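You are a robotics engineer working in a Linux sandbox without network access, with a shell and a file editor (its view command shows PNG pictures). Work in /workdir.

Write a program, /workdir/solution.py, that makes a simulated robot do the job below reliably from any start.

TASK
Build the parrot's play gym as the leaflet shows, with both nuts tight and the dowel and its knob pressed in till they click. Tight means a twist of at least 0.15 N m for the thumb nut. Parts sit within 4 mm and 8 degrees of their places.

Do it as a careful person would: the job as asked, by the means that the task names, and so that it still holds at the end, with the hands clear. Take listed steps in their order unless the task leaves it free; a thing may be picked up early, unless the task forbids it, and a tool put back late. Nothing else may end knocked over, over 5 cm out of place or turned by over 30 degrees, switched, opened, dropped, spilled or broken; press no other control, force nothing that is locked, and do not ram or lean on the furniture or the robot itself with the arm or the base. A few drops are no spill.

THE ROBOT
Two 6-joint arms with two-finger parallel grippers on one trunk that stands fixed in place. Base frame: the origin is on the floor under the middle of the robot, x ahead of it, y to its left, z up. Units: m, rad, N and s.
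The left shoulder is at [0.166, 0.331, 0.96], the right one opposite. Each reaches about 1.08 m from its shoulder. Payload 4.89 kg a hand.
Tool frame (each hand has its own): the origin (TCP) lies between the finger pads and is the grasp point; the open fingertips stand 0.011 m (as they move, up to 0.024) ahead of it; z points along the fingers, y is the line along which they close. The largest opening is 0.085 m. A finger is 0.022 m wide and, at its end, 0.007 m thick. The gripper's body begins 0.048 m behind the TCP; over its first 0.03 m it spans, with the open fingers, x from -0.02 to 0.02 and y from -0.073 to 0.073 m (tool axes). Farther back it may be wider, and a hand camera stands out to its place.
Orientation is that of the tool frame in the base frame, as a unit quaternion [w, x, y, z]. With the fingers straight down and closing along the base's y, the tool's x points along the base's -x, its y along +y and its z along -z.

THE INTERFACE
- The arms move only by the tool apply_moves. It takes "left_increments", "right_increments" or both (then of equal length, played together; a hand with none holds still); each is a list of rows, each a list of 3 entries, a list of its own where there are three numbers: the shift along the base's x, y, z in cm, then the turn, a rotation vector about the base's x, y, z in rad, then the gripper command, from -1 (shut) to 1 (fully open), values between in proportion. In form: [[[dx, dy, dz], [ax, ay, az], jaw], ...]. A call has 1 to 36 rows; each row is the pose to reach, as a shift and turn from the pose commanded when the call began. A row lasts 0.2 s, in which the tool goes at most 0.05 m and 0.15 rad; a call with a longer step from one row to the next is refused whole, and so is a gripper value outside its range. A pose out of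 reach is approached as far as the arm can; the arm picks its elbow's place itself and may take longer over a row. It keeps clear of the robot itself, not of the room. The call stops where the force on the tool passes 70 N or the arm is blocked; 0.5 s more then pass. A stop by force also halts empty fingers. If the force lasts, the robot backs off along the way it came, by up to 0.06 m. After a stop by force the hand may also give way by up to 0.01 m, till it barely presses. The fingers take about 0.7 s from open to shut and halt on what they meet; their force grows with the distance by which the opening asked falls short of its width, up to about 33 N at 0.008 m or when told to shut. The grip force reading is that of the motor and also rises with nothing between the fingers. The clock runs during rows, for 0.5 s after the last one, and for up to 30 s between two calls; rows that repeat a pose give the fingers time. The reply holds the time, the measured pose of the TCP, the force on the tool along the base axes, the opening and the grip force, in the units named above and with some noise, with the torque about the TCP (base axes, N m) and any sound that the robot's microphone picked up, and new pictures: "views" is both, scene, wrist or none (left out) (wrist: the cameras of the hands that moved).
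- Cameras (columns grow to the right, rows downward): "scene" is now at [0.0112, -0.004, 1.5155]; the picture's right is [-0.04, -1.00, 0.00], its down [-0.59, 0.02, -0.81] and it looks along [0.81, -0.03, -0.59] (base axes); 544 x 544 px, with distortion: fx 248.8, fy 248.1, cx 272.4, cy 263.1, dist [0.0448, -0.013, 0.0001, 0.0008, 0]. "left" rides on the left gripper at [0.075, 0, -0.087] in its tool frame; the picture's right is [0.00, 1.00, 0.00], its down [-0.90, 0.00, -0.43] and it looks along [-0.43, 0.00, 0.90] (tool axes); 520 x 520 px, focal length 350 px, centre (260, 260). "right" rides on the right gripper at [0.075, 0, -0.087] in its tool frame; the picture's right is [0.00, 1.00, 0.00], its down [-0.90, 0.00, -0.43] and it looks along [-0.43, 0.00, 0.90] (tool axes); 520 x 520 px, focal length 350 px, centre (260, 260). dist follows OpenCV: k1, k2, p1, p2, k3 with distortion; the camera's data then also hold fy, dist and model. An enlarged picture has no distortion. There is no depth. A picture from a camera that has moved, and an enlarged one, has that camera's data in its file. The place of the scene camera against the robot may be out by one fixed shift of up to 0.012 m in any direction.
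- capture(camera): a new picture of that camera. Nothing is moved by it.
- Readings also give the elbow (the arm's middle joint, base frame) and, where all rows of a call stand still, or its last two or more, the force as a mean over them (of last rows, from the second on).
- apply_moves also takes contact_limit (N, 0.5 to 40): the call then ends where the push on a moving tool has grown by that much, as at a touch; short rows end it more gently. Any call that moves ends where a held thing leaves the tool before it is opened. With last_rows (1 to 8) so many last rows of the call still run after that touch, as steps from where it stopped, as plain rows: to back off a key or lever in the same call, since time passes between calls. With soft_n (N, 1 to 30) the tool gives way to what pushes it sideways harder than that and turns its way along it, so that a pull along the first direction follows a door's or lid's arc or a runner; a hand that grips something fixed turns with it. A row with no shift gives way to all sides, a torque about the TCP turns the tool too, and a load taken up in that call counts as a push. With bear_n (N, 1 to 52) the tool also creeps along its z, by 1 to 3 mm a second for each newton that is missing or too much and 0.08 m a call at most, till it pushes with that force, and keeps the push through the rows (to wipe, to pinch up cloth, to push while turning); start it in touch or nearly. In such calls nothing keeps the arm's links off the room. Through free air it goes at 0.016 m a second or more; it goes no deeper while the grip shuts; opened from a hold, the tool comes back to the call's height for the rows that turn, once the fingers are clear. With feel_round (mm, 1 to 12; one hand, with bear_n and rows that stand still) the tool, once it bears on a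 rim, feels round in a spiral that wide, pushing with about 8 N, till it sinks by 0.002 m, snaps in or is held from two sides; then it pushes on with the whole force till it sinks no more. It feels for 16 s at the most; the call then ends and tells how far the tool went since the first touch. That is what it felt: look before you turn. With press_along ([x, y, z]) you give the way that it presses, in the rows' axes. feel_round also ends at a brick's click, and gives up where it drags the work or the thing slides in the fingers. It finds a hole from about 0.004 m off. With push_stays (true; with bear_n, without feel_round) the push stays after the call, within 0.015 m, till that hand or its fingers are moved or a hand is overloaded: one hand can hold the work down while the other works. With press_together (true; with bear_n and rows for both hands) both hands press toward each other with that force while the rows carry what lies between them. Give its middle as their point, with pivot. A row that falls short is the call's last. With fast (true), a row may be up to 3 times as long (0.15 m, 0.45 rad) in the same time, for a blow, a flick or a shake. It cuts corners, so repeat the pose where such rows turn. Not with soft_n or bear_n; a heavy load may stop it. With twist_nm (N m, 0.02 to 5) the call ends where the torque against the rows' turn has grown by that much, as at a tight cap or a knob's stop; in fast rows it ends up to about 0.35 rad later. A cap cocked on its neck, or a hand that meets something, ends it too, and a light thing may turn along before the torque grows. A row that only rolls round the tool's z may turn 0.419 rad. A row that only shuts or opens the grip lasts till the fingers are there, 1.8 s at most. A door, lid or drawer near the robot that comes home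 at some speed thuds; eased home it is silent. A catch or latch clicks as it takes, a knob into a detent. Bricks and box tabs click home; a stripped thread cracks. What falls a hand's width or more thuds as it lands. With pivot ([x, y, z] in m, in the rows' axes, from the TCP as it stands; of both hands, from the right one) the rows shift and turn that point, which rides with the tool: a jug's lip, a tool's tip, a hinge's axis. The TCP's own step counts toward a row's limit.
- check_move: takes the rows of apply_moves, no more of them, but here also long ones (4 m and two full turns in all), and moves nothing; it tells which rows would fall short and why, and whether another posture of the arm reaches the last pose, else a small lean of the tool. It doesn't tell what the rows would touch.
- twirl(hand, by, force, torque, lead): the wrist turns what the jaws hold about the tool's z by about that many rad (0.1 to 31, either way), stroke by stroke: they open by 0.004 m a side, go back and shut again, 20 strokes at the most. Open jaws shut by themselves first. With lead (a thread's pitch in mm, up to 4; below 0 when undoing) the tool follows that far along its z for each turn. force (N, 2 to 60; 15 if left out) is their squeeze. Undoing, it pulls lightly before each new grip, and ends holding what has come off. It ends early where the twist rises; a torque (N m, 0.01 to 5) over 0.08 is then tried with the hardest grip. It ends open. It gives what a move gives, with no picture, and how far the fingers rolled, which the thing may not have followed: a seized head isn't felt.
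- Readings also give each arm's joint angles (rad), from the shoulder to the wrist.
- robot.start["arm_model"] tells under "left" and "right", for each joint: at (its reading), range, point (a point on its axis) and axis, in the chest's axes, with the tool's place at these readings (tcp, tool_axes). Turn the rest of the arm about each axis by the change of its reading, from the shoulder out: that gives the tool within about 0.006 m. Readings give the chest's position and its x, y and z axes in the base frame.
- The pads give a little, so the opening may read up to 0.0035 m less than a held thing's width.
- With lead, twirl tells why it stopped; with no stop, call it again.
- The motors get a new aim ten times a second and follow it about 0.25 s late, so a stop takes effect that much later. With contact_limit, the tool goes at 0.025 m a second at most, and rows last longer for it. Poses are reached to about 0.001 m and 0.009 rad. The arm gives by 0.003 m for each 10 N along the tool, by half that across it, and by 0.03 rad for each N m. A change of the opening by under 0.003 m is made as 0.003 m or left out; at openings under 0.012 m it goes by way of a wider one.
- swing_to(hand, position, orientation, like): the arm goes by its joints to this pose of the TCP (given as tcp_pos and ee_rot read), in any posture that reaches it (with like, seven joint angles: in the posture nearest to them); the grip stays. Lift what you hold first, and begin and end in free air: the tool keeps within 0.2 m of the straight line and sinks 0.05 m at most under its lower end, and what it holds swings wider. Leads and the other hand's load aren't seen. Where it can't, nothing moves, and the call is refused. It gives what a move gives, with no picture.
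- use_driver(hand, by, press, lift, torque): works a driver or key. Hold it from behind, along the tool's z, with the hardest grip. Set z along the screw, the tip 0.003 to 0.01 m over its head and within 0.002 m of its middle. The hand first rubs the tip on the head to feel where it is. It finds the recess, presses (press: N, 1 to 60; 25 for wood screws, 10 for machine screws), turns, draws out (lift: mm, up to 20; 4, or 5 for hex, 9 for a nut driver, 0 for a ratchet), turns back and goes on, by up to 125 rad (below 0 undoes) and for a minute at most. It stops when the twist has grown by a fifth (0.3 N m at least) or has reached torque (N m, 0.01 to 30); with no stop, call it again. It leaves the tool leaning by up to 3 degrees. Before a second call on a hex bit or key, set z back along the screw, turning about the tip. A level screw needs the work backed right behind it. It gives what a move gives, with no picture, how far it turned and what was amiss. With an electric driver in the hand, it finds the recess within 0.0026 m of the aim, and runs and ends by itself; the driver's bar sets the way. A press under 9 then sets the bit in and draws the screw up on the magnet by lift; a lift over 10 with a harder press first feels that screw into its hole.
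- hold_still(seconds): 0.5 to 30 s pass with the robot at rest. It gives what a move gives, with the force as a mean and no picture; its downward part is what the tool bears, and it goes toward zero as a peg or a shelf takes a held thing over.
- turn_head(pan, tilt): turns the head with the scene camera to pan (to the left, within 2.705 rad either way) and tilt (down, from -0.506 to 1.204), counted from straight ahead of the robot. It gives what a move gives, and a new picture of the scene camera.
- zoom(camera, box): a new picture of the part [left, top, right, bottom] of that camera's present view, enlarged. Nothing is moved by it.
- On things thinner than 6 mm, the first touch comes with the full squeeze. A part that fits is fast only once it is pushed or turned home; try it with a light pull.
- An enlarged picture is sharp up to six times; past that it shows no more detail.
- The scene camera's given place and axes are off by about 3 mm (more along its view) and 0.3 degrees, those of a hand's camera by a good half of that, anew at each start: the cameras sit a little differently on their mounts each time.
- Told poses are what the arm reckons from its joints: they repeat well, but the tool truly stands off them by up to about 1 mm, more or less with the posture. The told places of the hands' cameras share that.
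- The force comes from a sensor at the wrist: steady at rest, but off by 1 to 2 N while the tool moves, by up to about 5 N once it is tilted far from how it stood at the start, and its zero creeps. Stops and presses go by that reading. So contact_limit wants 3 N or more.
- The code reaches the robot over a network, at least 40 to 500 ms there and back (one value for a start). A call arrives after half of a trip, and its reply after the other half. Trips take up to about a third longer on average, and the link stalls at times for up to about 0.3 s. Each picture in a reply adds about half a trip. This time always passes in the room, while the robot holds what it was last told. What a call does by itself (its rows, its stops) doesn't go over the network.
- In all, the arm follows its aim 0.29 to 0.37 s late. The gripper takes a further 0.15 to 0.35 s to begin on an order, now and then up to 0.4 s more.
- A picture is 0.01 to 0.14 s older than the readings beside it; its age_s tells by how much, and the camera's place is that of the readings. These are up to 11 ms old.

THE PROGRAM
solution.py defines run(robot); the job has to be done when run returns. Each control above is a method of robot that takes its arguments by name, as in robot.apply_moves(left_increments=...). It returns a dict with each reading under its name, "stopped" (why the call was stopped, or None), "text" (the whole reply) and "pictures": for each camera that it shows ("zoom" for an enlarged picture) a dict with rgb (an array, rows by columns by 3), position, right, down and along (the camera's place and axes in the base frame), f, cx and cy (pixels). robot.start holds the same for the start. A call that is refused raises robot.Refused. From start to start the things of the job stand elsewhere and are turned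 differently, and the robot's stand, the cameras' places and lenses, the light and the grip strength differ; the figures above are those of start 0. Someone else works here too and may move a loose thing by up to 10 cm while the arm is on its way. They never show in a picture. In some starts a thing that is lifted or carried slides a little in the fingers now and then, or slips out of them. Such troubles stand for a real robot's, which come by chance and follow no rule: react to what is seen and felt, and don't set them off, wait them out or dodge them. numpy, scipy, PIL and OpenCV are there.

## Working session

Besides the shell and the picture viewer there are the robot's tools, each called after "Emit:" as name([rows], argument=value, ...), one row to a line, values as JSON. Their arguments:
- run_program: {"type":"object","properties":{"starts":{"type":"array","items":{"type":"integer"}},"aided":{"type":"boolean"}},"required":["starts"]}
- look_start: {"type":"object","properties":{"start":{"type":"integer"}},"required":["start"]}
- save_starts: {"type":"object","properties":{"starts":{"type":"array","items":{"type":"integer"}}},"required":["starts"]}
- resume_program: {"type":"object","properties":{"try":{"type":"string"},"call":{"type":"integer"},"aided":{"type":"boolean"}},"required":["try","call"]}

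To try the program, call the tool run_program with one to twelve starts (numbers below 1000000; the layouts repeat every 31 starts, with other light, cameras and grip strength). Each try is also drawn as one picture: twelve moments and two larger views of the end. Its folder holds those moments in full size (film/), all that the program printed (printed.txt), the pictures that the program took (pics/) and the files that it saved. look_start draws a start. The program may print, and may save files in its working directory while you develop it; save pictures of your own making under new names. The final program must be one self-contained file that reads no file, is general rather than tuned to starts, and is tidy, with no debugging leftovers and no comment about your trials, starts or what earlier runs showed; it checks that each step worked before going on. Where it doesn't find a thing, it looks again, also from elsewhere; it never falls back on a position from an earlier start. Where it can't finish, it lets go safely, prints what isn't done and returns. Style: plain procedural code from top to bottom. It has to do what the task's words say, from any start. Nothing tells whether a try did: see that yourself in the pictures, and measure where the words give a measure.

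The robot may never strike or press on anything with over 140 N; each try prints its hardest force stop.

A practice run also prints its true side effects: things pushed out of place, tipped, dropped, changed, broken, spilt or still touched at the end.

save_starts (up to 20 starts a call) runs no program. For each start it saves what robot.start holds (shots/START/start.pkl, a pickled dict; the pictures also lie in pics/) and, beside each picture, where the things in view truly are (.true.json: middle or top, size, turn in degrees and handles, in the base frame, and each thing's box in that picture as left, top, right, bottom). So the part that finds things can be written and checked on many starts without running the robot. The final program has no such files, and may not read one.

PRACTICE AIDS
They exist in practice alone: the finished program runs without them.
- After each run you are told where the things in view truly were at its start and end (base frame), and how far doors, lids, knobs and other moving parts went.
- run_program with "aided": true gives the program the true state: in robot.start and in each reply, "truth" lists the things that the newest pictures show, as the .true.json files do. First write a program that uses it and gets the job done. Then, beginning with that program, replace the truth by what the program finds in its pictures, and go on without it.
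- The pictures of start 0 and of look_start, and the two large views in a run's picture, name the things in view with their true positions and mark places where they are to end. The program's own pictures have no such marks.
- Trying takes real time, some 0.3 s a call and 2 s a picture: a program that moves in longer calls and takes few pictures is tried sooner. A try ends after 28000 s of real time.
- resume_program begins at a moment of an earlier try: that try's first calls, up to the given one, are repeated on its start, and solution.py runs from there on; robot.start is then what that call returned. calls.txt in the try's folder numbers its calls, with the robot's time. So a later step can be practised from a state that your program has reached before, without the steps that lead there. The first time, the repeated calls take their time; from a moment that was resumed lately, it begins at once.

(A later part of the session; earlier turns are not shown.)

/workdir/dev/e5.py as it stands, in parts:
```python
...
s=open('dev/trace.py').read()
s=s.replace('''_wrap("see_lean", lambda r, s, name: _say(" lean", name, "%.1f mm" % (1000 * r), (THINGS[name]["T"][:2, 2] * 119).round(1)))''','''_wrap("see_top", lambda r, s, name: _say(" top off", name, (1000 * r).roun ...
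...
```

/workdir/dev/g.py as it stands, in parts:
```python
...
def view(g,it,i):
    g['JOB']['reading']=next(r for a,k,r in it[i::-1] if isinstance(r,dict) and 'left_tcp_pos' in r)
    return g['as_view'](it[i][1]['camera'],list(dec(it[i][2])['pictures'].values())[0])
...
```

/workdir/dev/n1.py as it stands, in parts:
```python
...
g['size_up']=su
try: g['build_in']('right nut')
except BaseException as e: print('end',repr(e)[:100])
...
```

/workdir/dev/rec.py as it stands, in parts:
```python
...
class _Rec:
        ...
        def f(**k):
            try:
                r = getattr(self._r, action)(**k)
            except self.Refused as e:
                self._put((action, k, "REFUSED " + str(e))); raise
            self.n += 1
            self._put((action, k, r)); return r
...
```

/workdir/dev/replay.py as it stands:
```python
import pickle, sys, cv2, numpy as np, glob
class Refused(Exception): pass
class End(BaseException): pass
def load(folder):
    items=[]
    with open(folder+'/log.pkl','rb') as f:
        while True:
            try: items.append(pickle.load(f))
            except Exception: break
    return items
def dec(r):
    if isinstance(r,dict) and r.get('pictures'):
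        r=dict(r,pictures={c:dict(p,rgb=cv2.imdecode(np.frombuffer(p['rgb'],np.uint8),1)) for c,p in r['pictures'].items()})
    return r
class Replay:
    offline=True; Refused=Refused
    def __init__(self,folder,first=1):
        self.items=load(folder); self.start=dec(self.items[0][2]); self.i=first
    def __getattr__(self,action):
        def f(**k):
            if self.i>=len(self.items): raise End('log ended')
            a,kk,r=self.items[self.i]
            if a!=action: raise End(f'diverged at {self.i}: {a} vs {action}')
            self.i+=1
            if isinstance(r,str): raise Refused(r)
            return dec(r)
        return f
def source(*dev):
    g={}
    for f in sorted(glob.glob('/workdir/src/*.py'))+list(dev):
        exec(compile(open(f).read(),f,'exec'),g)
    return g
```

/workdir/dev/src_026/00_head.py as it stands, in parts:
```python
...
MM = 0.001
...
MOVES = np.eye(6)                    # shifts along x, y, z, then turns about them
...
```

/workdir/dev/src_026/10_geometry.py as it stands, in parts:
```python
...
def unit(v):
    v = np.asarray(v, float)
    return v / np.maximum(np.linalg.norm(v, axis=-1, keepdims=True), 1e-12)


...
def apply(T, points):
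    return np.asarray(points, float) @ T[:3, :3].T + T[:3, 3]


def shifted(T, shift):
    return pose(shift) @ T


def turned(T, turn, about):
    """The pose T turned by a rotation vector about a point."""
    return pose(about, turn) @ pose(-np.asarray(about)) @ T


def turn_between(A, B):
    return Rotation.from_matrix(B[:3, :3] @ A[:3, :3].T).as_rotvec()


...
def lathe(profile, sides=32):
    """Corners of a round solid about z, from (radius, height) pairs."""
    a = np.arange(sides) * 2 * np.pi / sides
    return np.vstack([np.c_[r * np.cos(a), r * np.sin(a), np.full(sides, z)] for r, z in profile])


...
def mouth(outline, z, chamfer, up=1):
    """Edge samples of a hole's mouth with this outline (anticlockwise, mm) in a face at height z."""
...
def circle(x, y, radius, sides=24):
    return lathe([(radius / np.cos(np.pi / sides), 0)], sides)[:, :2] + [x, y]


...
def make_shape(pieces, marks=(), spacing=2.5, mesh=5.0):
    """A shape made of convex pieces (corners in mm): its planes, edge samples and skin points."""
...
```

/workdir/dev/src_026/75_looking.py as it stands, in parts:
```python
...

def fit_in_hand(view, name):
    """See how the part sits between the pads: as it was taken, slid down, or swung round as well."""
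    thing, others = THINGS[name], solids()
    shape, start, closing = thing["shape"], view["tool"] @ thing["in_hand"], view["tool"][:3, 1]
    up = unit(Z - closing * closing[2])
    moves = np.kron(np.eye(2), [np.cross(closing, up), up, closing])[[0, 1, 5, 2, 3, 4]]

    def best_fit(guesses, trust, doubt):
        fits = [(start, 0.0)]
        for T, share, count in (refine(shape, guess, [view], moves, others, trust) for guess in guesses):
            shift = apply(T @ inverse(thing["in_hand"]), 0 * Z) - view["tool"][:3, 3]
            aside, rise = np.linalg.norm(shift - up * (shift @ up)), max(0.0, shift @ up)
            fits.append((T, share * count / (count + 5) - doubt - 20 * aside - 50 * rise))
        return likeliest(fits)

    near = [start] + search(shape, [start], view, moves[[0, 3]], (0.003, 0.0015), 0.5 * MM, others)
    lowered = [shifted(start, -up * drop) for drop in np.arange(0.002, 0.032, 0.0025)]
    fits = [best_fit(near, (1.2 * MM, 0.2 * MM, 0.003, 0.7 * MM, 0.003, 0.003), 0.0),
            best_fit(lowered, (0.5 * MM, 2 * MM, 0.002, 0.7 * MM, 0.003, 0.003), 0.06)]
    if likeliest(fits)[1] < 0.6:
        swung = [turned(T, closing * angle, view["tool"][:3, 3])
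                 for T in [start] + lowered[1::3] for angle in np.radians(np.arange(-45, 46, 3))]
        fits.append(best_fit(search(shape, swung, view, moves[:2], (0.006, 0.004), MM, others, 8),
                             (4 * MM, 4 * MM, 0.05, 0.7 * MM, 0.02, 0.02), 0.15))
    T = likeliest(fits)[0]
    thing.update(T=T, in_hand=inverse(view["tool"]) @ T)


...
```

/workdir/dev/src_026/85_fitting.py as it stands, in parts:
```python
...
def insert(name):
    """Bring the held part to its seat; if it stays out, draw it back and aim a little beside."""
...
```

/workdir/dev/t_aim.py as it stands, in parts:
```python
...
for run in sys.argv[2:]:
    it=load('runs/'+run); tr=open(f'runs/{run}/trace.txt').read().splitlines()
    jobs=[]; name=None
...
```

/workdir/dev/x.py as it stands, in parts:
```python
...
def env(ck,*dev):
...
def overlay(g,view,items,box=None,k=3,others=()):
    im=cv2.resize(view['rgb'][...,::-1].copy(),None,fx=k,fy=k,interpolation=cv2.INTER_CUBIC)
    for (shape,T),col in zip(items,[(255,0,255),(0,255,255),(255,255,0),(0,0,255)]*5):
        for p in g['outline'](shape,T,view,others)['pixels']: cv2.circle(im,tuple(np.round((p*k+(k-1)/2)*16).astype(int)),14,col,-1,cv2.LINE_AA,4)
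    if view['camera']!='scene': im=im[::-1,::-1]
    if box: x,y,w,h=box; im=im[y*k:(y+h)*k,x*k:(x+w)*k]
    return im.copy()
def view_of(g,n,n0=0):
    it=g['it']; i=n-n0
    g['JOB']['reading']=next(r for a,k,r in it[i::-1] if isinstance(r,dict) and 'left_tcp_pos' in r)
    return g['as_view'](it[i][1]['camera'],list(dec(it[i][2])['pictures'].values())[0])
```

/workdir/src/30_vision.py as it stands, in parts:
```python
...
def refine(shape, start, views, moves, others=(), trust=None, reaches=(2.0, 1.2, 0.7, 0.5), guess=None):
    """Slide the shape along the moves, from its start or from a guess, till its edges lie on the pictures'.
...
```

View /workdir/dev/a.png

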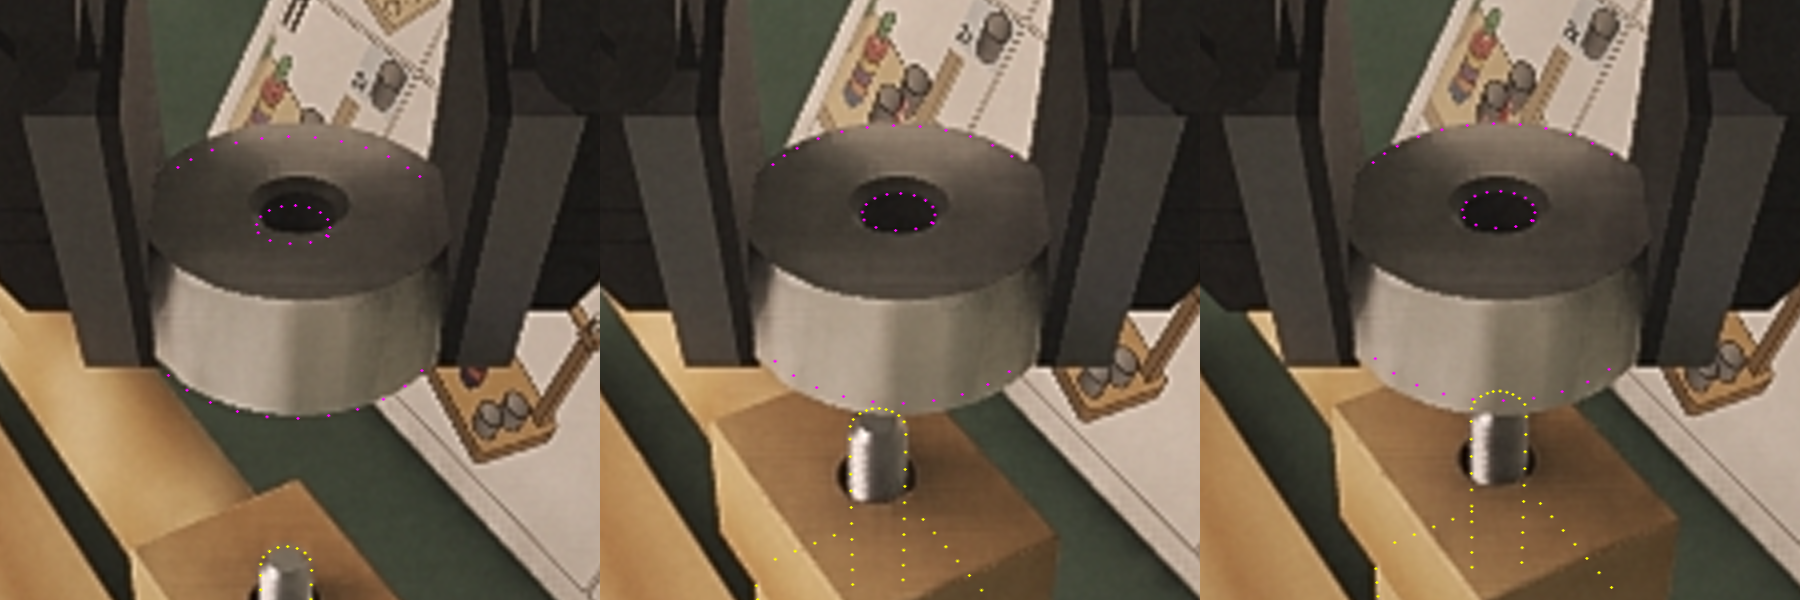

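```bash
cd /workdir; cat src/10_geometry.py | sed -n 60,174p
```

```text
def farthest(shape, A, B):
    """How far at most the shape's corners lie apart between two poses."""
    return np.linalg.norm(apply(A, shape["cloud"]) - apply(B, shape["cloud"]), axis=1).max()


def box(x, y, z):
    return np.array(list(itertools.product(x, y, z)), float)


def lathe(profile, sides=32):
    """Corners of a round solid about z, from (radius, height) pairs."""
    a = np.arange(sides) * 2 * np.pi / sides
    return np.vstack([np.c_[r * np.cos(a), r * np.sin(a), np.full(sides, z)] for r, z in profile])


def rod_y(radius, y):
    return lathe([(radius, y[0]), (radius, y[1])])[:, [0, 2, 1]]


def slab(outline, span, order):
    """Corners of a flat outline drawn out over a span; order maps (a, b, span) to x, y, z."""
    return np.array([(a, b, c) for a, b in outline for c in span], float)[:, order]


def rounded(x, y, z, radius):
    """A box whose edges are rounded, as its core and the radius."""
    return box(*[(lo + radius, hi - radius) for lo, hi in (x, y, z)]), radius


def along(a, b, spacing):
    count = max(1, int(round(np.linalg.norm(b - a) / spacing)))
    return a + (b - a) * ((np.arange(count) + 0.5) / count)[:, None]


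def mouth(outline, z, chamfer, up=1):
    """Edge samples of a hole's mouth with this outline (anticlockwise, mm) in a face at height z."""
    rows, top = [], np.array([0, 0, up], float)
    ring = np.c_[outline, np.full(len(outline), z)]
    for a, b in zip(ring, np.roll(ring, -1, 0)):
        inward = np.cross([0, 0, 1], unit(b - a))
        slope = unit(top + inward)
        for p in along(a, b, 2.5):
            rows.append([*(p - chamfer * top), *unit(b - a), *slope, *slope, 0, 0, -1])
            rows.append([*(p - chamfer * inward), *unit(b - a), *top, *slope, 1, 0, -1])
    return rows


def circle(x, y, radius, sides=24):
    return lathe([(radius / np.cos(np.pi / sides), 0)], sides)[:, :2] + [x, y]


def oblong(x, y, dx, dy):
    return np.array([(x - dx, y - dy), (x + dx, y - dy), (x + dx, y + dy), (x - dx, y + dy)])


def depth_outside(shape, points):
    """For each point and each convex piece: how far the point lies outside (below 0: inside)."""
    return np.maximum.reduceat(points @ shape["planes"][:, :3].T + shape["planes"][:, 3],
                               shape["starts"], axis=1)


def make_shape(pieces, marks=(), spacing=2.5, mesh=5.0):
    """A shape made of convex pieces (corners in mm): its planes, edge samples and skin points."""
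    planes, starts, rows, skin, corners = [], [], list(marks), [], []
    for index, piece in enumerate(pieces):
        points, radius = piece if isinstance(piece, tuple) else (piece, 0.0)
        hull = ConvexHull(points)
        faces = hull.equations
        starts.append(sum(map(len, planes)))
        planes.append(np.unique(faces.round(5), axis=0) - [0, 0, 0, radius])
        corners.append(points + radius * np.sign(points - points.mean(0)))
        for f, triangle in enumerate(hull.simplices):
            a, b, c = corners[-1][triangle]
            steps = int(max(np.linalg.norm([b - a, c - a, c - b], axis=1)) / mesh) + 1
            i, j = np.triu_indices(steps + 1)
            skin.append(a + np.outer(i, b - a) / steps + np.outer(j - i, c - a) / steps)
            for k, g in enumerate(hull.neighbors[f]):
                bend = faces[f, :3] @ faces[g, :3]
                if g > f and bend < 0.99999:
                    a, b = points[np.delete(triangle, k)]
                    rows += [[*p, *unit(b - a), *faces[f, :3], *faces[g, :3], bend > 0.6, radius, index]
                             for p in along(a, b, spacing)]
    rows, skin = np.array(rows, float), np.vstack(skin)
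    skin = skin[np.unique(np.round(skin / (0.6 * mesh)), axis=0, return_index=True)[1]]
    shape = dict(planes=np.vstack(planes) * [1, 1, 1, MM], starts=np.array(starts),
                 corners=[c * MM for c in corners])
    owner = rows[:, 14].astype(int)
    buried = depth_outside(shape, (rows[:, :3] + rows[:, 13:14] * (rows[:, 6:9] + rows[:, 9:12])) * MM) < 0.2 * MM
    buried[np.arange(len(rows)), owner] = False
    rows = rows[~buried.any(1) | (owner < 0)]
    cloud = np.vstack(shape["corners"])
    middle, skin = (cloud.min(0) + cloud.max(0)) / 2, np.vstack([skin * MM, cloud])
    shape.update(points=rows[:, :3] * MM, tangent=rows[:, 3:6], face_a=rows[:, 6:9], face_b=rows[:, 9:12],
                 smooth=rows[:, 12] > 0, radius=rows[:, 13] * MM, owner=rows[:, 14].astype(int),
                 skin=skin, cores=np.array([c.mean(0) for c in shape["corners"]])[depth_outside(shape, skin).argmin(1)],
                 cloud=cloud, middle=middle, low=cloud.min(0), high=cloud.max(0),
                 size=np.linalg.norm(cloud - middle, axis=1).max())
    return shape


def hidden(shape, points, eye, owner=None, grow=0.0):
    """Which points the shape hides from the eye (all in the shape's own frame)."""
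    normals = shape["planes"][:, :3]
    height = points @ normals.T + shape["planes"][:, 3] - grow
    rate = (eye - points) @ normals.T
    rate[np.abs(rate) < 1e-12] = 1e-12
    cross = -height / rate
    enter = np.maximum.reduceat(np.where(rate < 0, cross, 0.0), shape["starts"], axis=1)
    leave = np.minimum.reduceat(np.where(rate > 0, cross, 1.0), shape["starts"], axis=1)
    blocked = np.maximum(enter, 0) < np.minimum(leave, 1)
    if owner is not None:
        blocked[(owner[:, None] == np.arange(blocked.shape[1])) | (owner[:, None] == -1) & (leave < 0.03)] = False
    return blocked.any(1)
```

```bash
cd /workdir; cat > dev/n2.py <<'E'
"""collect the first in-hand views of a kind of part"""
import sys,re; sys.path.insert(0,'dev')
from x import *
import io,contextlib
kind=sys.argv[1]; out=[]
for run in sorted(glob.glob('runs/026_start*')):
    tr=open(run+'/trace.txt').read()
    for n,name in re.findall(r'\[(\d+) \d+s\] == checkpoint (.*%s.*)'%kind,tr):
        g=env('%s/ck/%s.pkl'%(run,n))
        class Done(BaseException): pass
        f0=g['fit_in_hand']; got=[]
        def fih(view,name):
            th=g['THINGS'][name]
            got.append(dict(run=run,n=g['JOB']['robot'].n+int(n),name=name,view={k:v for k,v in view.items() if isinstance(k,str)},in_hand=th['in_hand'].copy(),others=g['solids'](),width=th['width']))
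            f0(view,name); got[-1]['fit']=th['in_hand'].copy()
        g['fit_in_hand']=fih
        def stop(*a,**k): raise Done()
        g['lower']=stop
        try:
            with contextlib.redirect_stdout(io.StringIO()): g['build_in'](name)
        except BaseException as e:
            if not isinstance(e,Done): print('end',run,repr(e)[:80])
        out+=got[:1]
print(len(out)); pickle.dump(out,open('dev/inhand_%s.pkl'%kind,'wb'))
E
OMP_NUM_THREADS=1 timeout 550 python dev/n2.py nut 2>&1 | tail
```

```text
20
```

```bash
cd /workdir; cat > dev/n3.py <<'E'
import sys; sys.path.insert(0,'dev')
from x import *
g=env('runs/026_start48/ck/232.pkl'); globals().update({k:g[k] for k in 'make_shape lathe mouth circle refine MOVES MM turn_between inverse apply lean outline pose unit Z'.split()})
D=pickle.load(open('dev/inhand_nut.pkl','rb'))
old=g['shapes']()['nut']
new=make_shape([lathe([(8, 0), (8, 5)]), lathe([(14, 5), (13.7, 16.8)])],mouth(circle(0, 0, 3.3, 16), 17, 1.3) + mouth(circle(0, 0, 3.3, 16), 0, 1.3, -1),spacing=1.5)
ims=[]
for d in D:
    v=d['view']; T0=v['tool']@d['in_hand']; R=v['tool'][:3,:3]
    closing=R[:,1]; up=unit(Z-closing*closing[2]); ax=np.array([np.cross(closing,up),up,closing])
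    moves=np.kron(np.eye(2),ax)[[0,1,5,2,3,4]]
    fits=[refine(new,T0,[v],moves,d['others'],(3*MM,3*MM,0.2,1*MM,0.01,0.01),guess=g['turned'](T0,closing*a,apply(T0,new['middle']))) for a in (-0.3,-0.15,0,0.15,0.3)]
    T,sh,c=max(fits,key=lambda f:f[1])
    F=v['tool']@d['fit']
    print(d['run'][5:],d['n'],'tilt %.0f'%np.degrees(np.arccos(-R[2,2])),(d['in_hand'][:3,3]*1000).round(1),'w%.1f'%(1000*d['width']),'old',(ax@(F-T0)[:3,3]*1000).round(1),'| free %.2f'%sh,(ax@(T-T0)[:3,3]*1000).round(1),'turn %.1f'%np.degrees(turn_between(T0,T)@closing))
    ims.append(overlay(g,v,[(new,T0),(new,T)],(200,150,120,120),3))
while len(ims)%5: ims.append(ims[0]*0)
cv2.imwrite('dev/a.png',np.vstack([np.hstack(ims[i:i+5]) for i in range(0,len(ims),5)]))
E
OMP_NUM_THREADS=1 timeout 550 python dev/n3.py
```

```text
026_start33 99 tilt 0 [ 0.1 -0.6 27.2] w25.8 old [0.3 0.  0.6] | free 0.96 [ 0.3 -0.2  0.6] turn 0.6
026_start33 226 tilt 20 [ 5.7  0.2 30.6] w27.9 old [-0.2 -0.  -0.3] | free 0.99 [ 0.2 -0.4  0. ] turn 0.2
026_start34 124 tilt 10 [ 3.1 -0.5 30.1] w27.2 old [ 0.3  0.  -0.1] | free 0.96 [ 0.4 -0.4 -0.2] turn 1.1
026_start34 193 tilt 20 [ 5.3  0.2 29.5] w27.2 old [ 0.2  0.  -0.6] | free 0.96 [-0.2  0.3 -0.6] turn 0.2
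026_start35 109 tilt 0 [ 0.8 -1.  30.1] w26.8 old [0.2 0.  1.5] | free 0.94 [ 0.2 -0.1  1.2] turn 0.7
026_start35 171 tilt 20 [ 6.1 -0.  30. ] w27.3 old [-0.7 -0.   0.4] | free 0.96 [-0.4 -0.4  0.6] turn 0.6
026_start41 95 tilt 20 [ 6.2 -0.9 30.4] w26.0 old [1.3 0.  0.7] | free 1.00 [0.5 0.4 0.7] turn 0.6
026_start41 184 tilt 20 [ 5.4 -0.1 30.4] w28.0 old [-0.  -0.   0.4] | free 0.99 [ 0.6 -0.5  0.5] turn 0.5
026_start42 115 tilt 10 [ 4.2 -0.8 29.6] w25.9 old [-0.5 -0.   0.9] | free 0.95 [ 0.  -0.9  0.7] turn 1.0
026_start42 204 tilt 20 [ 6.2  0.4 31. ] w25.9 old [ 0.2 -0.  -0.1] | free 0.90 [ 0.3 -0.3 -0.1] turn 0.9
026_start43 112 tilt 10 [ 2.4 -0.5 33.3] w26.1 old [0.1 0.  0.1] | free 0.97 [ 0.4 -0.5  0.2] turn 0.2
026_start43 181 tilt 30 [ 7.   0.3 29.1] w26.1 old [ 0.4  0.  -0.1] | free 0.95 [ 0.2  0.1 -0.1] turn 0.3
026_start45 102 tilt 20 [ 5.2 -0.2 29.5] w27.3 old [0.7 0.  0.1] | free 0.92 [0.5 0.1 0. ] turn 0.6
026_start45 199 tilt 31 [ 7.7 -0.2 28.5] w28.1 old [0.2 0.  0.1] | free 0.95 [ 0.3  0.  -0.1] turn 0.4
026_start47 97 tilt 20 [ 5.9 -1.  30.4] w27.9 old [ 0.5 -0.   1.7] | free 0.80 [ 0.7 -0.4  1.6] turn 1.3
026_start47 202 tilt 10 [ 2.   0.4 30. ] w26.0 old [-0.2 -0.   0.1] | free 0.95 [-0.1 -0.4  0.3] turn 0.7
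026_start48 129 tilt 30 [ 7.2 -0.6 29. ] w27.6 old [-0.2 -0.1  0.2] | free 0.97 [ 0.5 -0.7  0.4] turn 1.0
026_start48 240 tilt 20 [ 6.   0.7 29.8] w26.2 old [ 1.9  0.  -0.6] | free 0.79 [ 0.7  0.6 -0.8] turn 3.1
026_start49 112 tilt 30 [ 7.3  0.6 29.4] w25.9 old [-0.1  0.  -0.2] | free 0.86 [-0.7  0.3 -0.3] turn 0.6
026_start49 294 tilt 20 [ 5.6  0.5 30.3] w28.1 old [ 0.  -0.  -0.2] | free 0.99 [ 0.1 -0.3 -0.2] turn 0.8
```

View /workdir/dev/a.png

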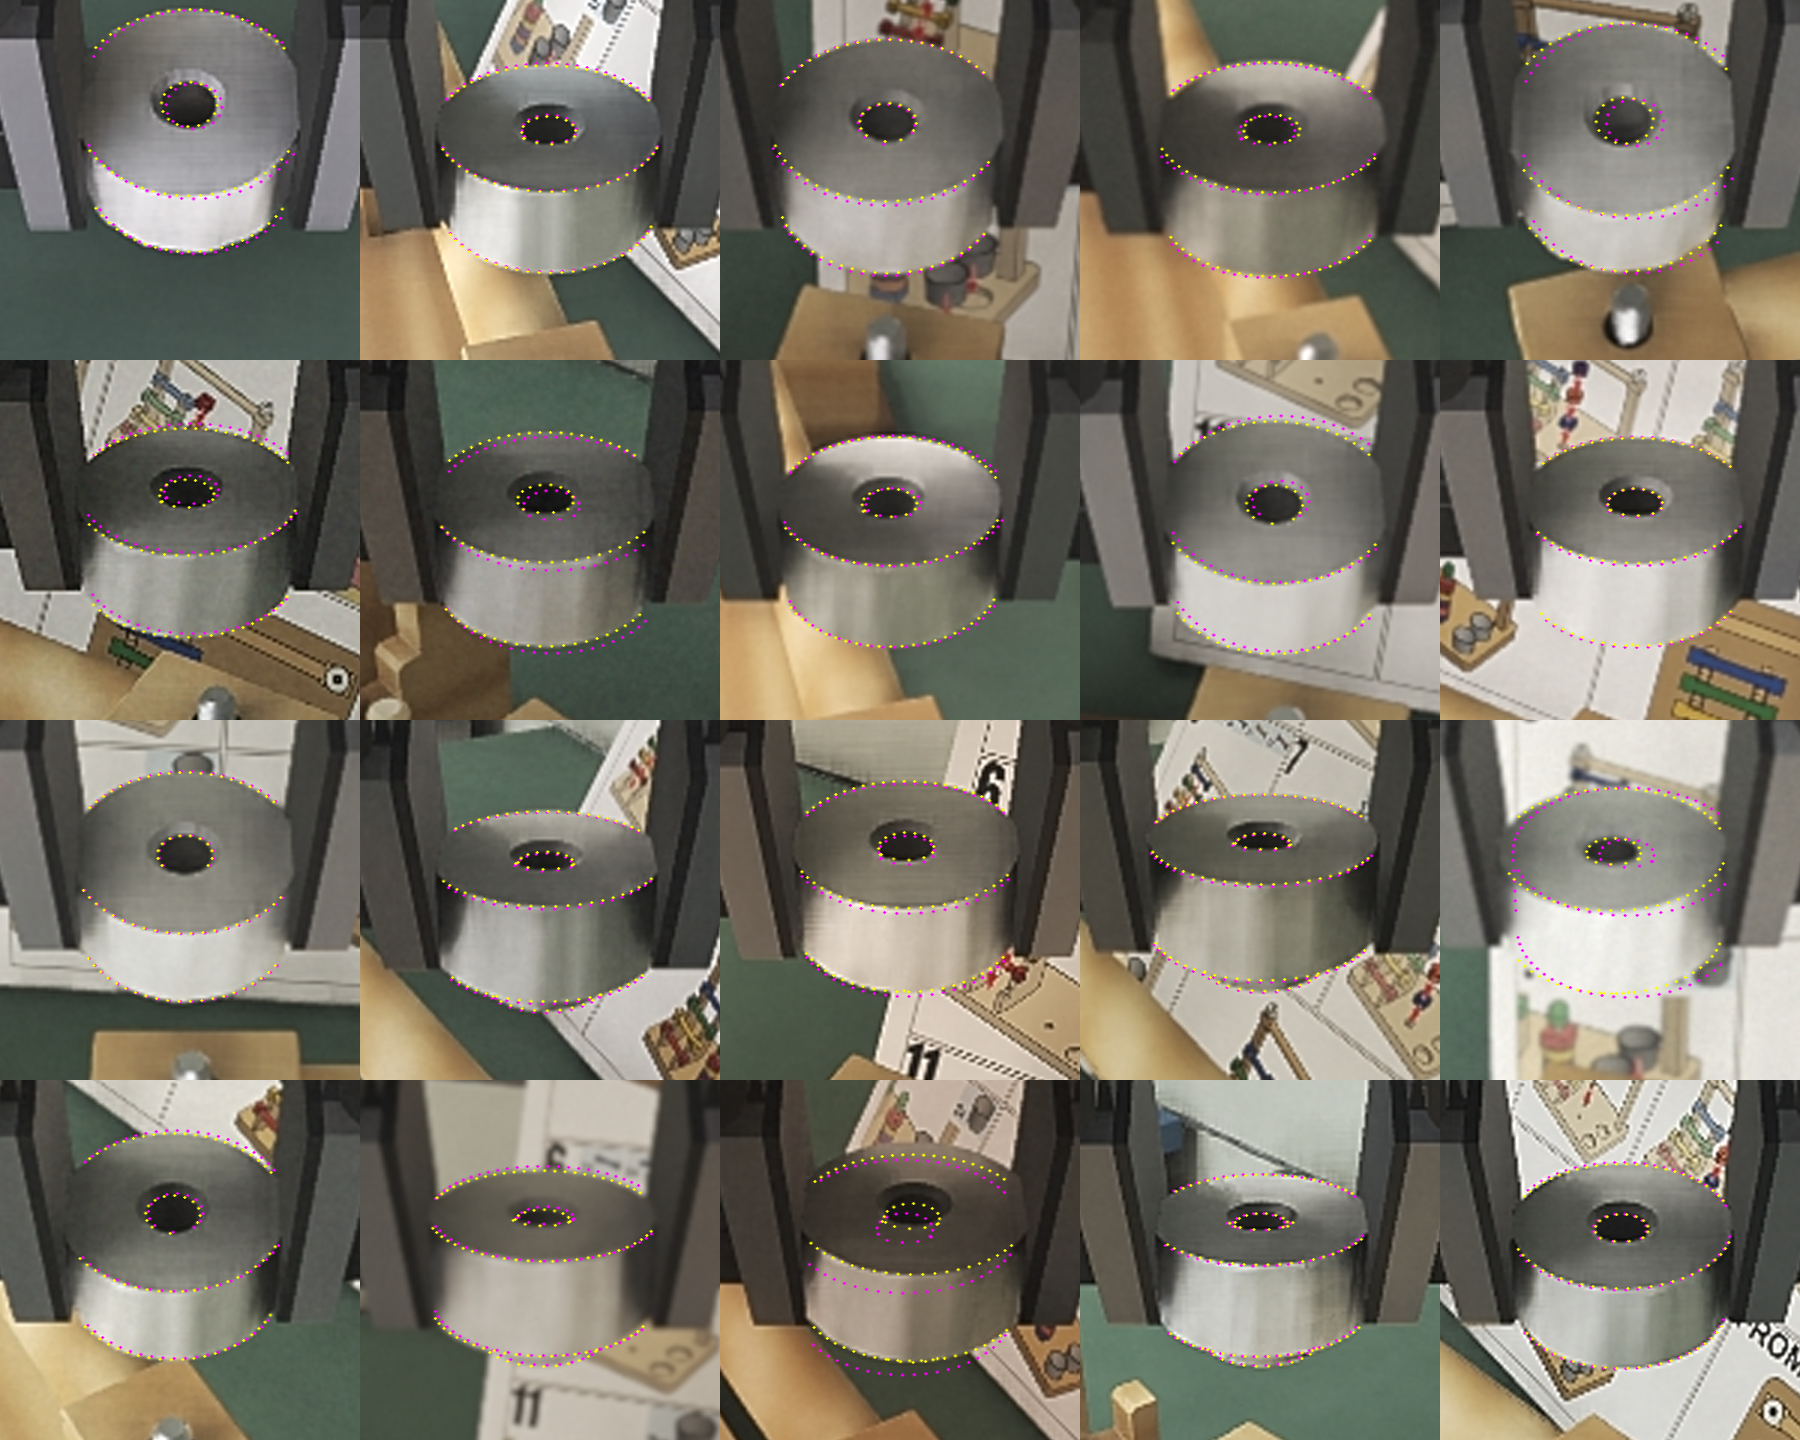

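```bash
cd /workdir; cat > dev/n4.py <<'E'
import sys; sys.path.insert(0,'dev')
from x import *
import itertools
g=env('runs/026_start48/ck/232.pkl'); globals().update({k:g[k] for k in 'make_shape lathe mouth circle refine MOVES MM turn_between inverse apply lean outline pose unit Z shifted turned'.split()})
D=pickle.load(open('dev/inhand_nut.pkl','rb'))
new=make_shape([lathe([(8, 0), (8, 5)]), lathe([(14, 5), (13.7, 16.8)])],mouth(circle(0, 0, 3.3, 16), 17, 1.3) + mouth(circle(0, 0, 3.3, 16), 0, 1.3, -1),spacing=1.5)
ims=[]
d=D[17]
v=d['view']; T0=v['tool']@d['in_hand']; R=v['tool'][:3,:3]
closing=R[:,1]; up=unit(Z-closing*closing[2]); ax=np.array([np.cross(closing,up),up,closing]); print(ax, R)
moves=np.kron(np.eye(2),ax)[[0,1,5,2,3,4]]
fits=[]
for a,x,z in itertools.product((-0.15,0,0.15),(-6,-3,0,3,6),(-3,0,3,6)):
    G=shifted(turned(T0,closing*a,apply(T0,new['middle'])),(ax[0]*x+ax[1]*z)*MM)
    fits.append(refine(new,G,[v],moves,d['others'],(30*MM,30*MM,0.5,1*MM,0.01,0.01),reaches=(2,1,0.5,0.3,0.2)))
fits.sort(key=lambda f:-f[1])
for T,sh,c in fits[:6]: print('%.2f'%sh,(ax@(apply(T,new['middle'])-apply(T0,new['middle']))*1000).round(1),'turn %.1f'%np.degrees(turn_between(T0,T)@closing))
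ims.append(overlay(g,v,[(new,fits[0][0])],(200,150,120,120),6))
v=view_of(g,234); ims.append(overlay(g,v,[(new,g['THINGS']['right nut']['T'])],(200,190,120,120),6))
cv2.imwrite('dev/a.png',np.hstack(ims))
for n in range(234,250):
    r=g['it'][n][2]
    if 'right_tcp_pos' in r: print(n,np.round(r.get('right_tcp_pos'),4),np.round(r.get('right_wrist_force'),1),np.round(r.get('right_wrist_torque'),2),round(r.get('right_opening'),4),r.get('stopped'))
E
OMP_NUM_THREADS=1 timeout 550 python dev/n4.py
```

```text
[[ 0.5032  0.8641  0.    ]
 [-0.0003  0.0002  1.    ]
 [-0.8641  0.5032 -0.0004]] [[-0.4731 -0.8641  0.1715]
 [-0.8127  0.5032  0.2938]
 [-0.3402 -0.0004 -0.9404]]
0.96 [-1.2  3.3 -0.9] turn 0.3
0.96 [-1.2  3.3 -0.9] turn 0.3
0.96 [-1.2  3.3 -0.9] turn 0.3
0.96 [-1.3  3.3 -0.9] turn 0.4
0.96 [-1.3  3.3 -0.9] turn 0.3
0.96 [-1.3  3.3 -0.9] turn 0.3
235 [ 0.7623 -0.4211  0.8031] [-0.6  0.6  0.9] [-0.08 -0.06  0.  ] 0.0367 None
236 [ 0.7741 -0.4251  0.7694] [-0.5  0.5  1.3] [-0.03 -0.01 -0.02] 0.0367 None
237 [ 0.7741 -0.4252  0.7694] [-0.2  0.4  1.2] [-0.02  0.02 -0.01] 0.0262 None
238 [ 0.7736 -0.4251  0.789 ] [0.  0.5 0.7] [-0.06  0.   -0.02] 0.0262 None
239 [ 0.934  -0.2161  0.9983] [-0.5  0.2  1.3] [-0.08 -0.04 -0.03] 0.0259 None
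241 [ 0.9345 -0.2175  0.9784] [-0.2 -0.1  0.5] [ 0.01 -0.02  0.02] 0.0259 None
243 [ 0.9313 -0.2186  0.9784] [-0.2 -0.1  0.9] [-0.02 -0.01  0.02] 0.0259 None
245 [ 0.9312 -0.2186  0.9672] [-0.3 -0.3  2.1] [ 0.   -0.04  0.01] 0.0259 stopped in row 12 (right hand): the force on the tool changed by as much as was asked; the commanded pose now lies on the row's line, as far along as the tool got
246 [ 0.9311 -0.2039  0.9673] [0.4 0.9 1.4] [-0.08  0.05 -0.04] 0.0259 None
247 [ 0.9311 -0.204   0.9673] [0.2 0.9 0.8] [-0.1   0.04 -0.04] 0.0347 None
248 [ 0.9348 -0.2195  0.9638] [-0.3 -0.3  0.9] [ 0.   -0.06  0.02] 0.0347 None
249 [ 0.9349 -0.2195  0.9641] [-0.1 -0.6  0.9] [ 0.04 -0.02  0.03] 0.0 None
```

View /workdir/dev/a.png

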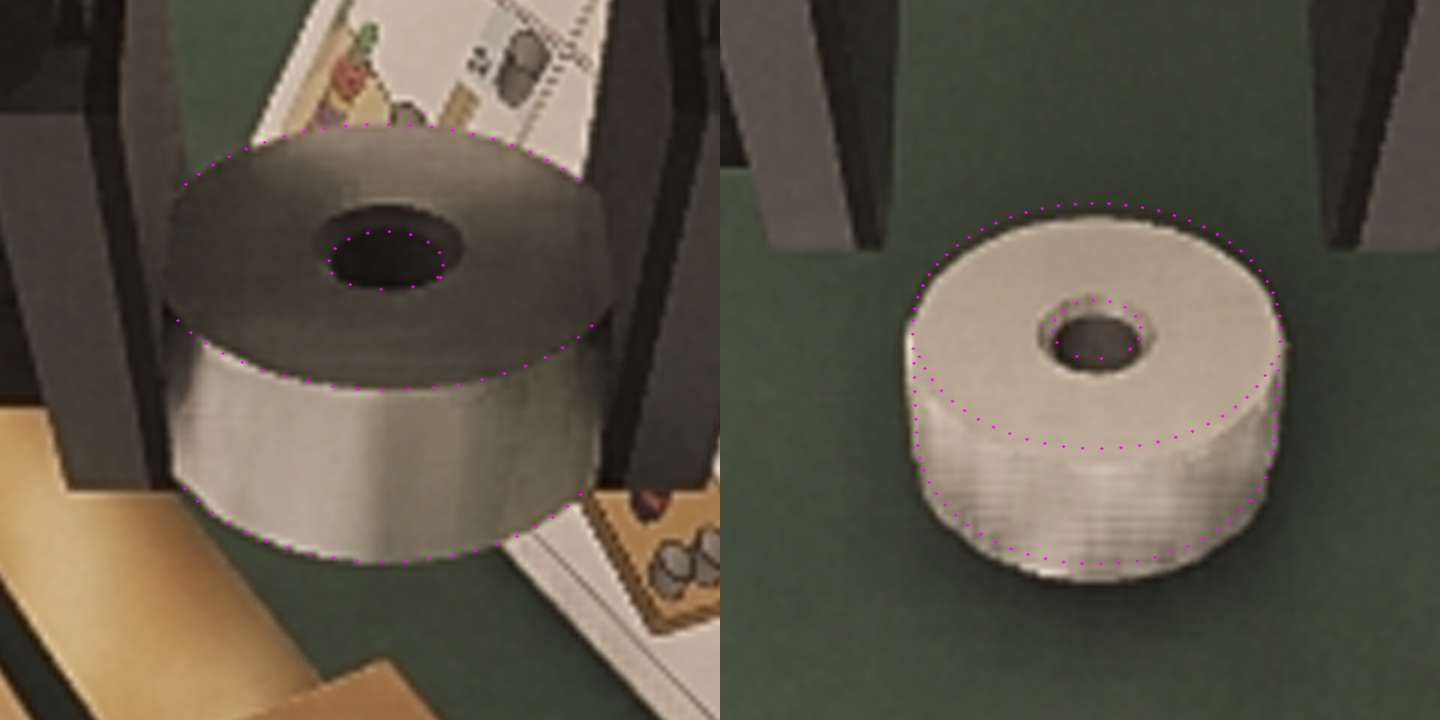

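```bash
cd /workdir; cat src/00_head.py src/40_motion.py; sed -n 1,59p src/10_geometry.py | grep -A2 "^def " | grep -v "^--" | head -70
```

```text
"""Builds the parrot's play gym as its leaflet shows.

Every part has a shape model that is fitted to the edges in the pictures: to find it, to see how it
sits in the fingers, and to check it once it is built in. Grips and routes are chosen by reach and
by clearance from everything that has been seen.
"""
import functools
import itertools

import cv2
import numpy as np
from scipy.spatial import ConvexHull
from scipy.spatial.transform import Rotation

MM = 0.001
FULL_OPENING = 0.085
FINGER_GAP = 0.009                   # how much wider than a part the fingers open for it
LEAST_ROOM, AMPLE_ROOM = 0.0012, 0.007
HOVER = 0.008                        # how far a part hovers over its first touch while it is lined up
LIFT_OFF = 0.02
SLIDE = 0.02                         # how far a part may have slid down in the fingers unnoticed
AWKWARD = 6.0                        # the cost of a grip from which laying the part down first may pay
NUT_TWIST = 0.25                     # N m, well over the 0.15 that counts as tight
HANDS = ("left", "right")
CAMERAS = HANDS + ("scene",)
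BOARDS = ("base", "rack")
MAX_STRETCH = 0.806                  # shoulder to wrist; the arm is straight at 0.817
LINK_RADIUS = 0.055
EASY_REACH, LONG_REACH = 0.92, 0.965   # from a shoulder to the farther post
TABLE_GUESS = 0.74                   # the table's height until the hands' cameras have measured it
FOUND = 0.45                         # the likeness from which a thing counts as seen
SURE = 0.65                          # the likeness from which one picture is enough
X, Y, Z = np.eye(3)
MOVES = np.eye(6)                    # shifts along x, y, z, then turns about them
FLAT_MOVES = MOVES[[0, 1, 5]]

JOB = {}                             # the robot, its newest readings and its calibration
THINGS = {}                          # what is known of each thing, by name


class Mishap(Exception):
    """A step went wrong in a way that looking and trying again may mend."""


# ---------------------------------------------------------------- the arms

def call(action, **arguments):
    reply = getattr(JOB["robot"], action)(**arguments)
    if "left_tcp_pos" in reply:
        JOB["reading"] = reply
    JOB["clicked"] |= any(sound in str(reply.get("heard")) for sound in ("click", "snap"))
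    return reply


def other(hand):
    return HANDS[hand == "left"]


def reading(hand, what):
    return np.array(JOB["reading"][f"{hand}_{what}"], float)


def tool(hand):
    w, x, y, z = reading(hand, "ee_rot")
    return pose(reading(hand, "tcp_pos"), Rotation.from_quat([x, y, z, w]).as_rotvec())


def pointing(xyz, yaw=0.0, pitch=0.0):
    """A tool pose with the fingers down, tipped forward by pitch and swung left by yaw (degrees)."""
    return pose(xyz) @ spin(Z, yaw) @ spin(Y, 180 - pitch)


PARKED = {"left": pointing((0.42, 0.55, 1.12)), "right": pointing((0.42, -0.55, 1.12))}


def wrist_frame(hand, place, fingers):
    """For tool places and finger directions: the wrist's middle, the arm's plane and its fifth axis."""
    side = 1 if hand == "left" else -1
    wrist = place - 0.242 * fingers
    dx, dy = wrist[..., 0] - 0.06, wrist[..., 1] - 0.42 * side
    angle = np.arctan2(dy, dx) + side * np.arcsin(np.minimum(0.134 / np.hypot(dx, dy), 1))
    across = np.stack([-np.sin(angle), np.cos(angle), 0 * angle], -1)
    return wrist, across, unit(np.cross(fingers, across))


def posture(hand, T):
    """How the arm stands at tool poses T: its stretch, its last joint and where its links lie."""
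    side = 1 if hand == "left" else -1
    fingers, back = T[..., :3, 2], -T[..., :3, 0]
    wrist, across, fifth = wrist_frame(hand, T[..., :3, 3], fingers)
    shoulder, knuckle = np.array([0.06, 0.42 * side, 0.96]), wrist - 0.1 * fifth
    span = knuckle + 0.134 * side * across - shoulder
    stretch = np.linalg.norm(span, axis=-1)
    roll = np.arctan2((np.cross(fifth, back) * fingers).sum(-1), (fifth * back).sum(-1))
    on_span = (stretch ** 2 + 0.425 ** 2 - 0.392 ** 2) / (2 * stretch)
    elbow = (shoulder + unit(span) * on_span[..., None]
             + unit(np.cross(span, across)) * np.sqrt(np.maximum(0.425 ** 2 - on_span ** 2, 0))[..., None])
    forearm = unit(shoulder + span - elbow)
    fit = ((stretch > 0.24) & (np.abs((fingers * across).sum(-1)) < 0.88) & (np.abs(roll) < 2.97)
           & ((forearm * fifth).sum(-1) > -0.75) & ((forearm * fingers).sum(-1) > -0.6))
    return dict(stretch=np.where(fit, stretch, 9.0), roll=roll,
                chain=[wrist + 0.09 * fingers, wrist, knuckle, shoulder + span, elbow])


def in_reach(hand, T):
    return posture(hand, T)["stretch"] < MAX_STRETCH


def rolled(hand, place, fingers, roll):
    """The tool pose with this place, finger direction and angle of the last joint."""
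    fifth = wrist_frame(hand, place, fingers)[2]
    x = -(fifth * np.cos(roll) + np.cross(fingers, fifth) * np.sin(roll))
    return frame(x, np.cross(fingers, x), fingers, place)


def gap_between(A, B):
    """The distance between two poses, in rows."""
    return max(np.linalg.norm(A[:3, 3] - B[:3, 3]) / 0.04, np.linalg.norm(turn_between(A, B)) / 0.13)


def line(A, B, step=0.04):
    """Poses on the straight way from A to B, A left out."""
    shift, turn = B[:3, 3] - A[:3, 3], turn_between(A, B)
    count = int(max(np.linalg.norm(shift) / step, gap_between(A, B))) + 1
    return [shifted(turned(A, turn * k / count, A[:3, 3]), shift * k / count) for k in range(1, count + 1)]


def sweep(hand, A, B):
    """Poses from A to B, A left out, with the last joint turning evenly and so within its range."""
    rolls = [posture(hand, T)["roll"] for T in (A, B)]
    count = int(max(gap_between(A, B), abs(rolls[1] - rolls[0]) / 0.13)) + 1
    while True:
        poses = [rolled(hand, A[:3, 3] * (1 - t) + B[:3, 3] * t, unit(A[:3, 2] * (1 - t) + B[:3, 2] * t),
                        rolls[0] * (1 - t) + rolls[1] * t) for t in np.arange(1, count + 1) / count]
        worst = max(map(gap_between, [A] + poses, poses))
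        if worst < 1.1 or count > 150:
            return poses
        count = int(count * worst) + 1


def held_by(hand):
    return next((name for name, thing in THINGS.items() if thing["hand"] == hand), None)


def check_hold(hand, stopped=None):
    """Bring the held thing's pose up to date; if it has left the fingers, say so."""
    name = held_by(hand)
    if name is None:
        return
    thing = THINGS[name]
    thing["T"] = tool(hand) @ thing["in_hand"]
    if reading(hand, "opening") < 0.45 * thing["width"] or "left the tool" in (stopped or ""):
        thing.update(hand=None, last=thing["T"], T=None, on=None)
        JOB["jaw"][hand] = 0.0
        raise Mishap(f"the {name} has slipped out of the fingers")


def play(hand, poses, **options):
    """Run through tool poses; returns why the arm stopped early, or None."""
    jaw = float(np.clip(2 * JOB["jaw"][hand] / FULL_OPENING - 1, -1, 1))
    if gap_between(JOB["aim"][hand], poses[0]) > 1.1:
        poses = line(JOB["aim"][hand], poses[0]) + poses[1:]
    for first in range(0, len(poses), 35):
        aim, part = JOB["aim"][hand], poses[first:first + 35]
        rows = [[(100 * (T[:3, 3] - aim[:3, 3])).tolist(), turn_between(aim, T).tolist(), jaw] for T in part]
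        reply = call("apply_moves", **{hand + "_increments": rows}, **options)
        JOB["aim"][hand] = tool(hand) if reply["stopped"] else part[-1]
        check_hold(hand, reply["stopped"])
        if reply["stopped"]:
            return reply["stopped"]
    return None


def glide(hand, poses):
    """Run through poses in free air and come to rest at the last."""
    JOB["aim"][hand] = tool(hand)
    stopped = play(hand, poses + poses[-1:])
    if stopped:
        raise Mishap(f"the {hand} arm was stopped: {stopped}")
    JOB["free force"][hand] = reading(hand, "wrist_force")[2]


def go_straight(hand, T, step=0.02):
    glide(hand, line(tool(hand), T, step))


def set_jaw(hand, opening):
    JOB["jaw"][hand] = opening
    play(hand, [JOB["aim"][hand]])


# ---------------------------------------------------------------- clearance and routes

def solids(skip=()):
    """All that stands about, as (shape, pose, margin)."""
    return [(thing["shape"], thing["T"], 0.0) for name, thing in THINGS.items()
            if thing["T"] is not None and thing["hand"] is None and name not in skip]


def settle(name, T):
    """Give a thing its new pose; what stands on it goes along."""
    change = T @ inverse(THINGS[name]["T"])
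    for thing in THINGS.values():
        if thing["on"] == name and thing["T"] is not None:
            thing["T"] = change @ thing["T"]
    THINGS[name]["T"] = T


def near_depth(shape, T, points, limit):
    """How far the nearest of the points lies outside the shape, up to a limit."""
    points = (points - T[:3, 3]) @ T[:3, :3]
    points = points[((points > shape["low"] - limit) & (points < shape["high"] + limit)).all(1)]
    return min(limit, depth_outside(shape, points).min()) if len(points) else limit


def room(shape, T, others, limit):
    """The shape's clearance from the other solids, up to a limit."""
    skin, middle = apply(T, shape["skin"]), apply(T, shape["middle"])
    low, high = skin.min(0) - limit, skin.max(0) + limit
    for solid, U, _ in others:
        if np.linalg.norm(apply(U, solid["middle"]) - middle) < shape["size"] + solid["size"] + limit:
            cloud = apply(U, solid["cloud"])
            if (cloud.max(0) > low).all() and (cloud.min(0) < high).all():
                limit = near_depth(solid, U, skin, limit)
                if limit > 0:
                    limit = near_depth(shape, T, apply(U, solid["skin"]), limit)
                if limit <= 0:
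                    break
    return limit


def link_balls(hand, T):
    chain = posture(hand, T)["chain"]
    return np.vstack([np.linspace(a, b, 8 if b is chain[-1] else 3) for a, b in zip(chain, chain[1:])])


def hand_room(hand, T, opening, others, limit=0.02, load=None):
    """The clearance of the arm, the hand and its load (shape, pose in the hand) at the tool pose T."""
    balls = link_balls(hand, T)
    other_arm = np.vstack([link_balls(other(hand), PARKED[other(hand)]), PARKED[other(hand)][:3, 3]])
    limit = min(limit, balls[:, 2].min() - LINK_RADIUS - JOB["table"],
                balls[:, 1].min() - LINK_RADIUS - JOB["right end"],
                np.linalg.norm(balls[:, None] - other_arm, axis=2).min() - 3 * LINK_RADIUS)
    for shape, U, _ in others:
        if np.linalg.norm(balls - apply(U, shape["middle"]), axis=1).min() < shape["size"] + LINK_RADIUS + limit:
            limit = min(limit, near_depth(shape, U, balls, limit + 2 * LINK_RADIUS) - LINK_RADIUS)
    pads, body = hand_shapes(in_mm(opening))
    for shape, U in [(pads, T), (body, T)] + ([(load[0], T @ load[1])] if load else []):
        if limit > 0:
            limit = room(shape, U, others, limit)
    return min(limit, apply(T, body["cloud"])[:, 2].min() - JOB["table"] + 2 * MM)


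def drawn_in(hand, T):
    """The pose T, drawn towards the shoulder as far as its reach asks."""
    towards = unit([0.06 - T[0, 3], (0.42 if hand == "left" else -0.42) - T[1, 3], 0])
    for distance in np.arange(0, 0.3, 0.01):
        if posture(hand, shifted(T, towards * distance))["stretch"] < MAX_STRETCH - 0.01:
            return shifted(T, towards * distance)
    return T


def ways(hand, start, goal, loaded):
    """Lists of poses by which to go from start to goal; with a load, first those that keep it low over the table."""
    def raised(T, z):
        return drawn_in(hand, shifted(T, Z * max(0.0, z - T[2, 3])))

    def exposure(stops):
        return sum(gap_between(A, B) * (A[2, 3] + B[2, 3] - 2 * lowest + 0.06) for A, B in zip(stops, stops[1:]))

    lowest = min(start[2, 3], goal[2, 3])
    vias = [[]] + [[raised(start, z), raised(goal, z)] for z in np.arange(lowest + 0.02, 1.22, 0.03)]
    behind = unit((start - goal)[:3, 3] * [1, 1, 0] - MM * X)
    for z, back, way in itertools.product(lowest + np.array([0.0, 0.025, 0.06, 0.1]), (0.05, 0.09, 0.14, 0.2),
                                          (behind, unit(behind - 1.1 * X), -X)):
        if loaded and z < goal[2, 3] - 0.02:
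            foot = drawn_in(hand, shifted(goal, back * way + Z * (z - goal[2, 3])))
            vias += [[raised(start, z), foot], [raised(start, z), foot, raised(foot, goal[2, 3])]]
    luck = np.random.default_rng(0)
    for _ in range(80):
        a, b = [raised(shifted(T, luck.uniform([-0.12, -0.08, 0], [0.02, 0.08, 0])), T[2, 3] + luck.uniform(0, 0.25))
                for T in (start, goal)]
        middle = pointing((a[:3, 3] + b[:3, 3]) / 2 + luck.uniform([-0.2, -0.1, 0], [0, 0.1, 0.1]), 0, 20)
        vias.append([a, drawn_in(hand, middle), b] if luck.random() < 0.4 else [a, b])
    found = [[start, *via, goal] for via in vias]
    return sorted(found, key=exposure) if loaded else found


def route(hand, goal, berths=(0.016,)):
    """Poses that lead to the goal clear of all that is known, in short steps if the berth is narrow; or None."""
    start, others, name = tool(hand), solids(), held_by(hand)
    load = (THINGS[name]["shape"], THINGS[name]["in_hand"]) if name else None
    opening = float(reading(hand, "opening"))

    def spare(T, limit):
        floor = [apply(T @ U, shape["cloud"])[:, 2].min() - JOB["table"]
                 for shape, U in [(hand_shapes(0)[0], np.eye(4))] + ([load] if load else [])]
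        return min(hand_room(hand, T, opening, others, limit, load), *floor)

    ends = [(T[:3, 3], spare(T, 0.02) - 1.5 * MM) for T in (start, goal)]
    most = max(MAX_STRETCH + 0.005, posture(hand, start)["stretch"] + 0.002)

    def clear(poses, berth):
        if posture(hand, np.array(poses))["stretch"].max() > most:
            return False
        for k in np.argsort(np.arange(len(poses)) * 0.618 % 1):
            for T in line(poses[k - 1] if k else start, poses[k], max(berth, 0.008)):
                if spare(T, berth + MM) < min(berth, *[own + 0.1 * np.linalg.norm(T[:3, 3] - end) for end, own in ends]):
                    return False
        return True

    joins = [line] * bool(load) + [functools.partial(sweep, hand)]      # on a line, the load stays level
    for berth, stops, join in itertools.product(berths, ways(hand, start, goal, bool(load)), joins):
        poses = [T for A, B in zip(stops, stops[1:]) if gap_between(A, B) > 1e-3 or B is goal for T in join(A, B)]
        if clear(poses, berth):
            return poses if berth > 0.01 else [T for A, B in zip([start] + poses, poses) for T in line(A, B, 0.015)]
    return None


def travel(hand, goal):
    if goal is not PARKED[hand]:
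        park(other(hand))
    poses = route(hand, goal, (0.016, 0.008, 0.003))
    if poses is None:
        raise Mishap(f"the {hand} arm finds no clear way")
    glide(hand, poses)


def park(hand):
    if gap_between(tool(hand), PARKED[hand]) > 0.5:
        travel(hand, PARKED[hand])


def in_mm(length):
    return int(round(float(length) / MM))

def unit(v):
    v = np.asarray(v, float)
    return v / np.maximum(np.linalg.norm(v, axis=-1, keepdims=True), 1e-12)
def pose(xyz=(0, 0, 0), turn=(0, 0, 0)):
    """A 4x4 pose from a place and a rotation vector."""
    T = np.eye(4)
def frame(x, y, z, origin):
    return np.vstack([np.c_[x, y, z, origin], [0, 0, 0, 1]])

def spin(axis, degrees):
    return pose(turn=np.radians(degrees) * np.asarray(axis, float))

def inverse(T):
    out = np.eye(4)
    out[:3, :3] = T[:3, :3].T
def apply(T, points):
    return np.asarray(points, float) @ T[:3, :3].T + T[:3, 3]

def shifted(T, shift):
    return pose(shift) @ T

def turned(T, turn, about):
    """The pose T turned by a rotation vector about a point."""
    return pose(about, turn) @ pose(-np.asarray(about)) @ T
def turn_between(A, B):
    return Rotation.from_matrix(B[:3, :3] @ A[:3, :3].T).as_rotvec()

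def heading(T):
    return np.degrees(np.arctan2(T[1, 0], T[0, 0]))

def lean(T):
    return np.degrees(np.arccos(np.clip(T[2, 2], -1, 1)))
```

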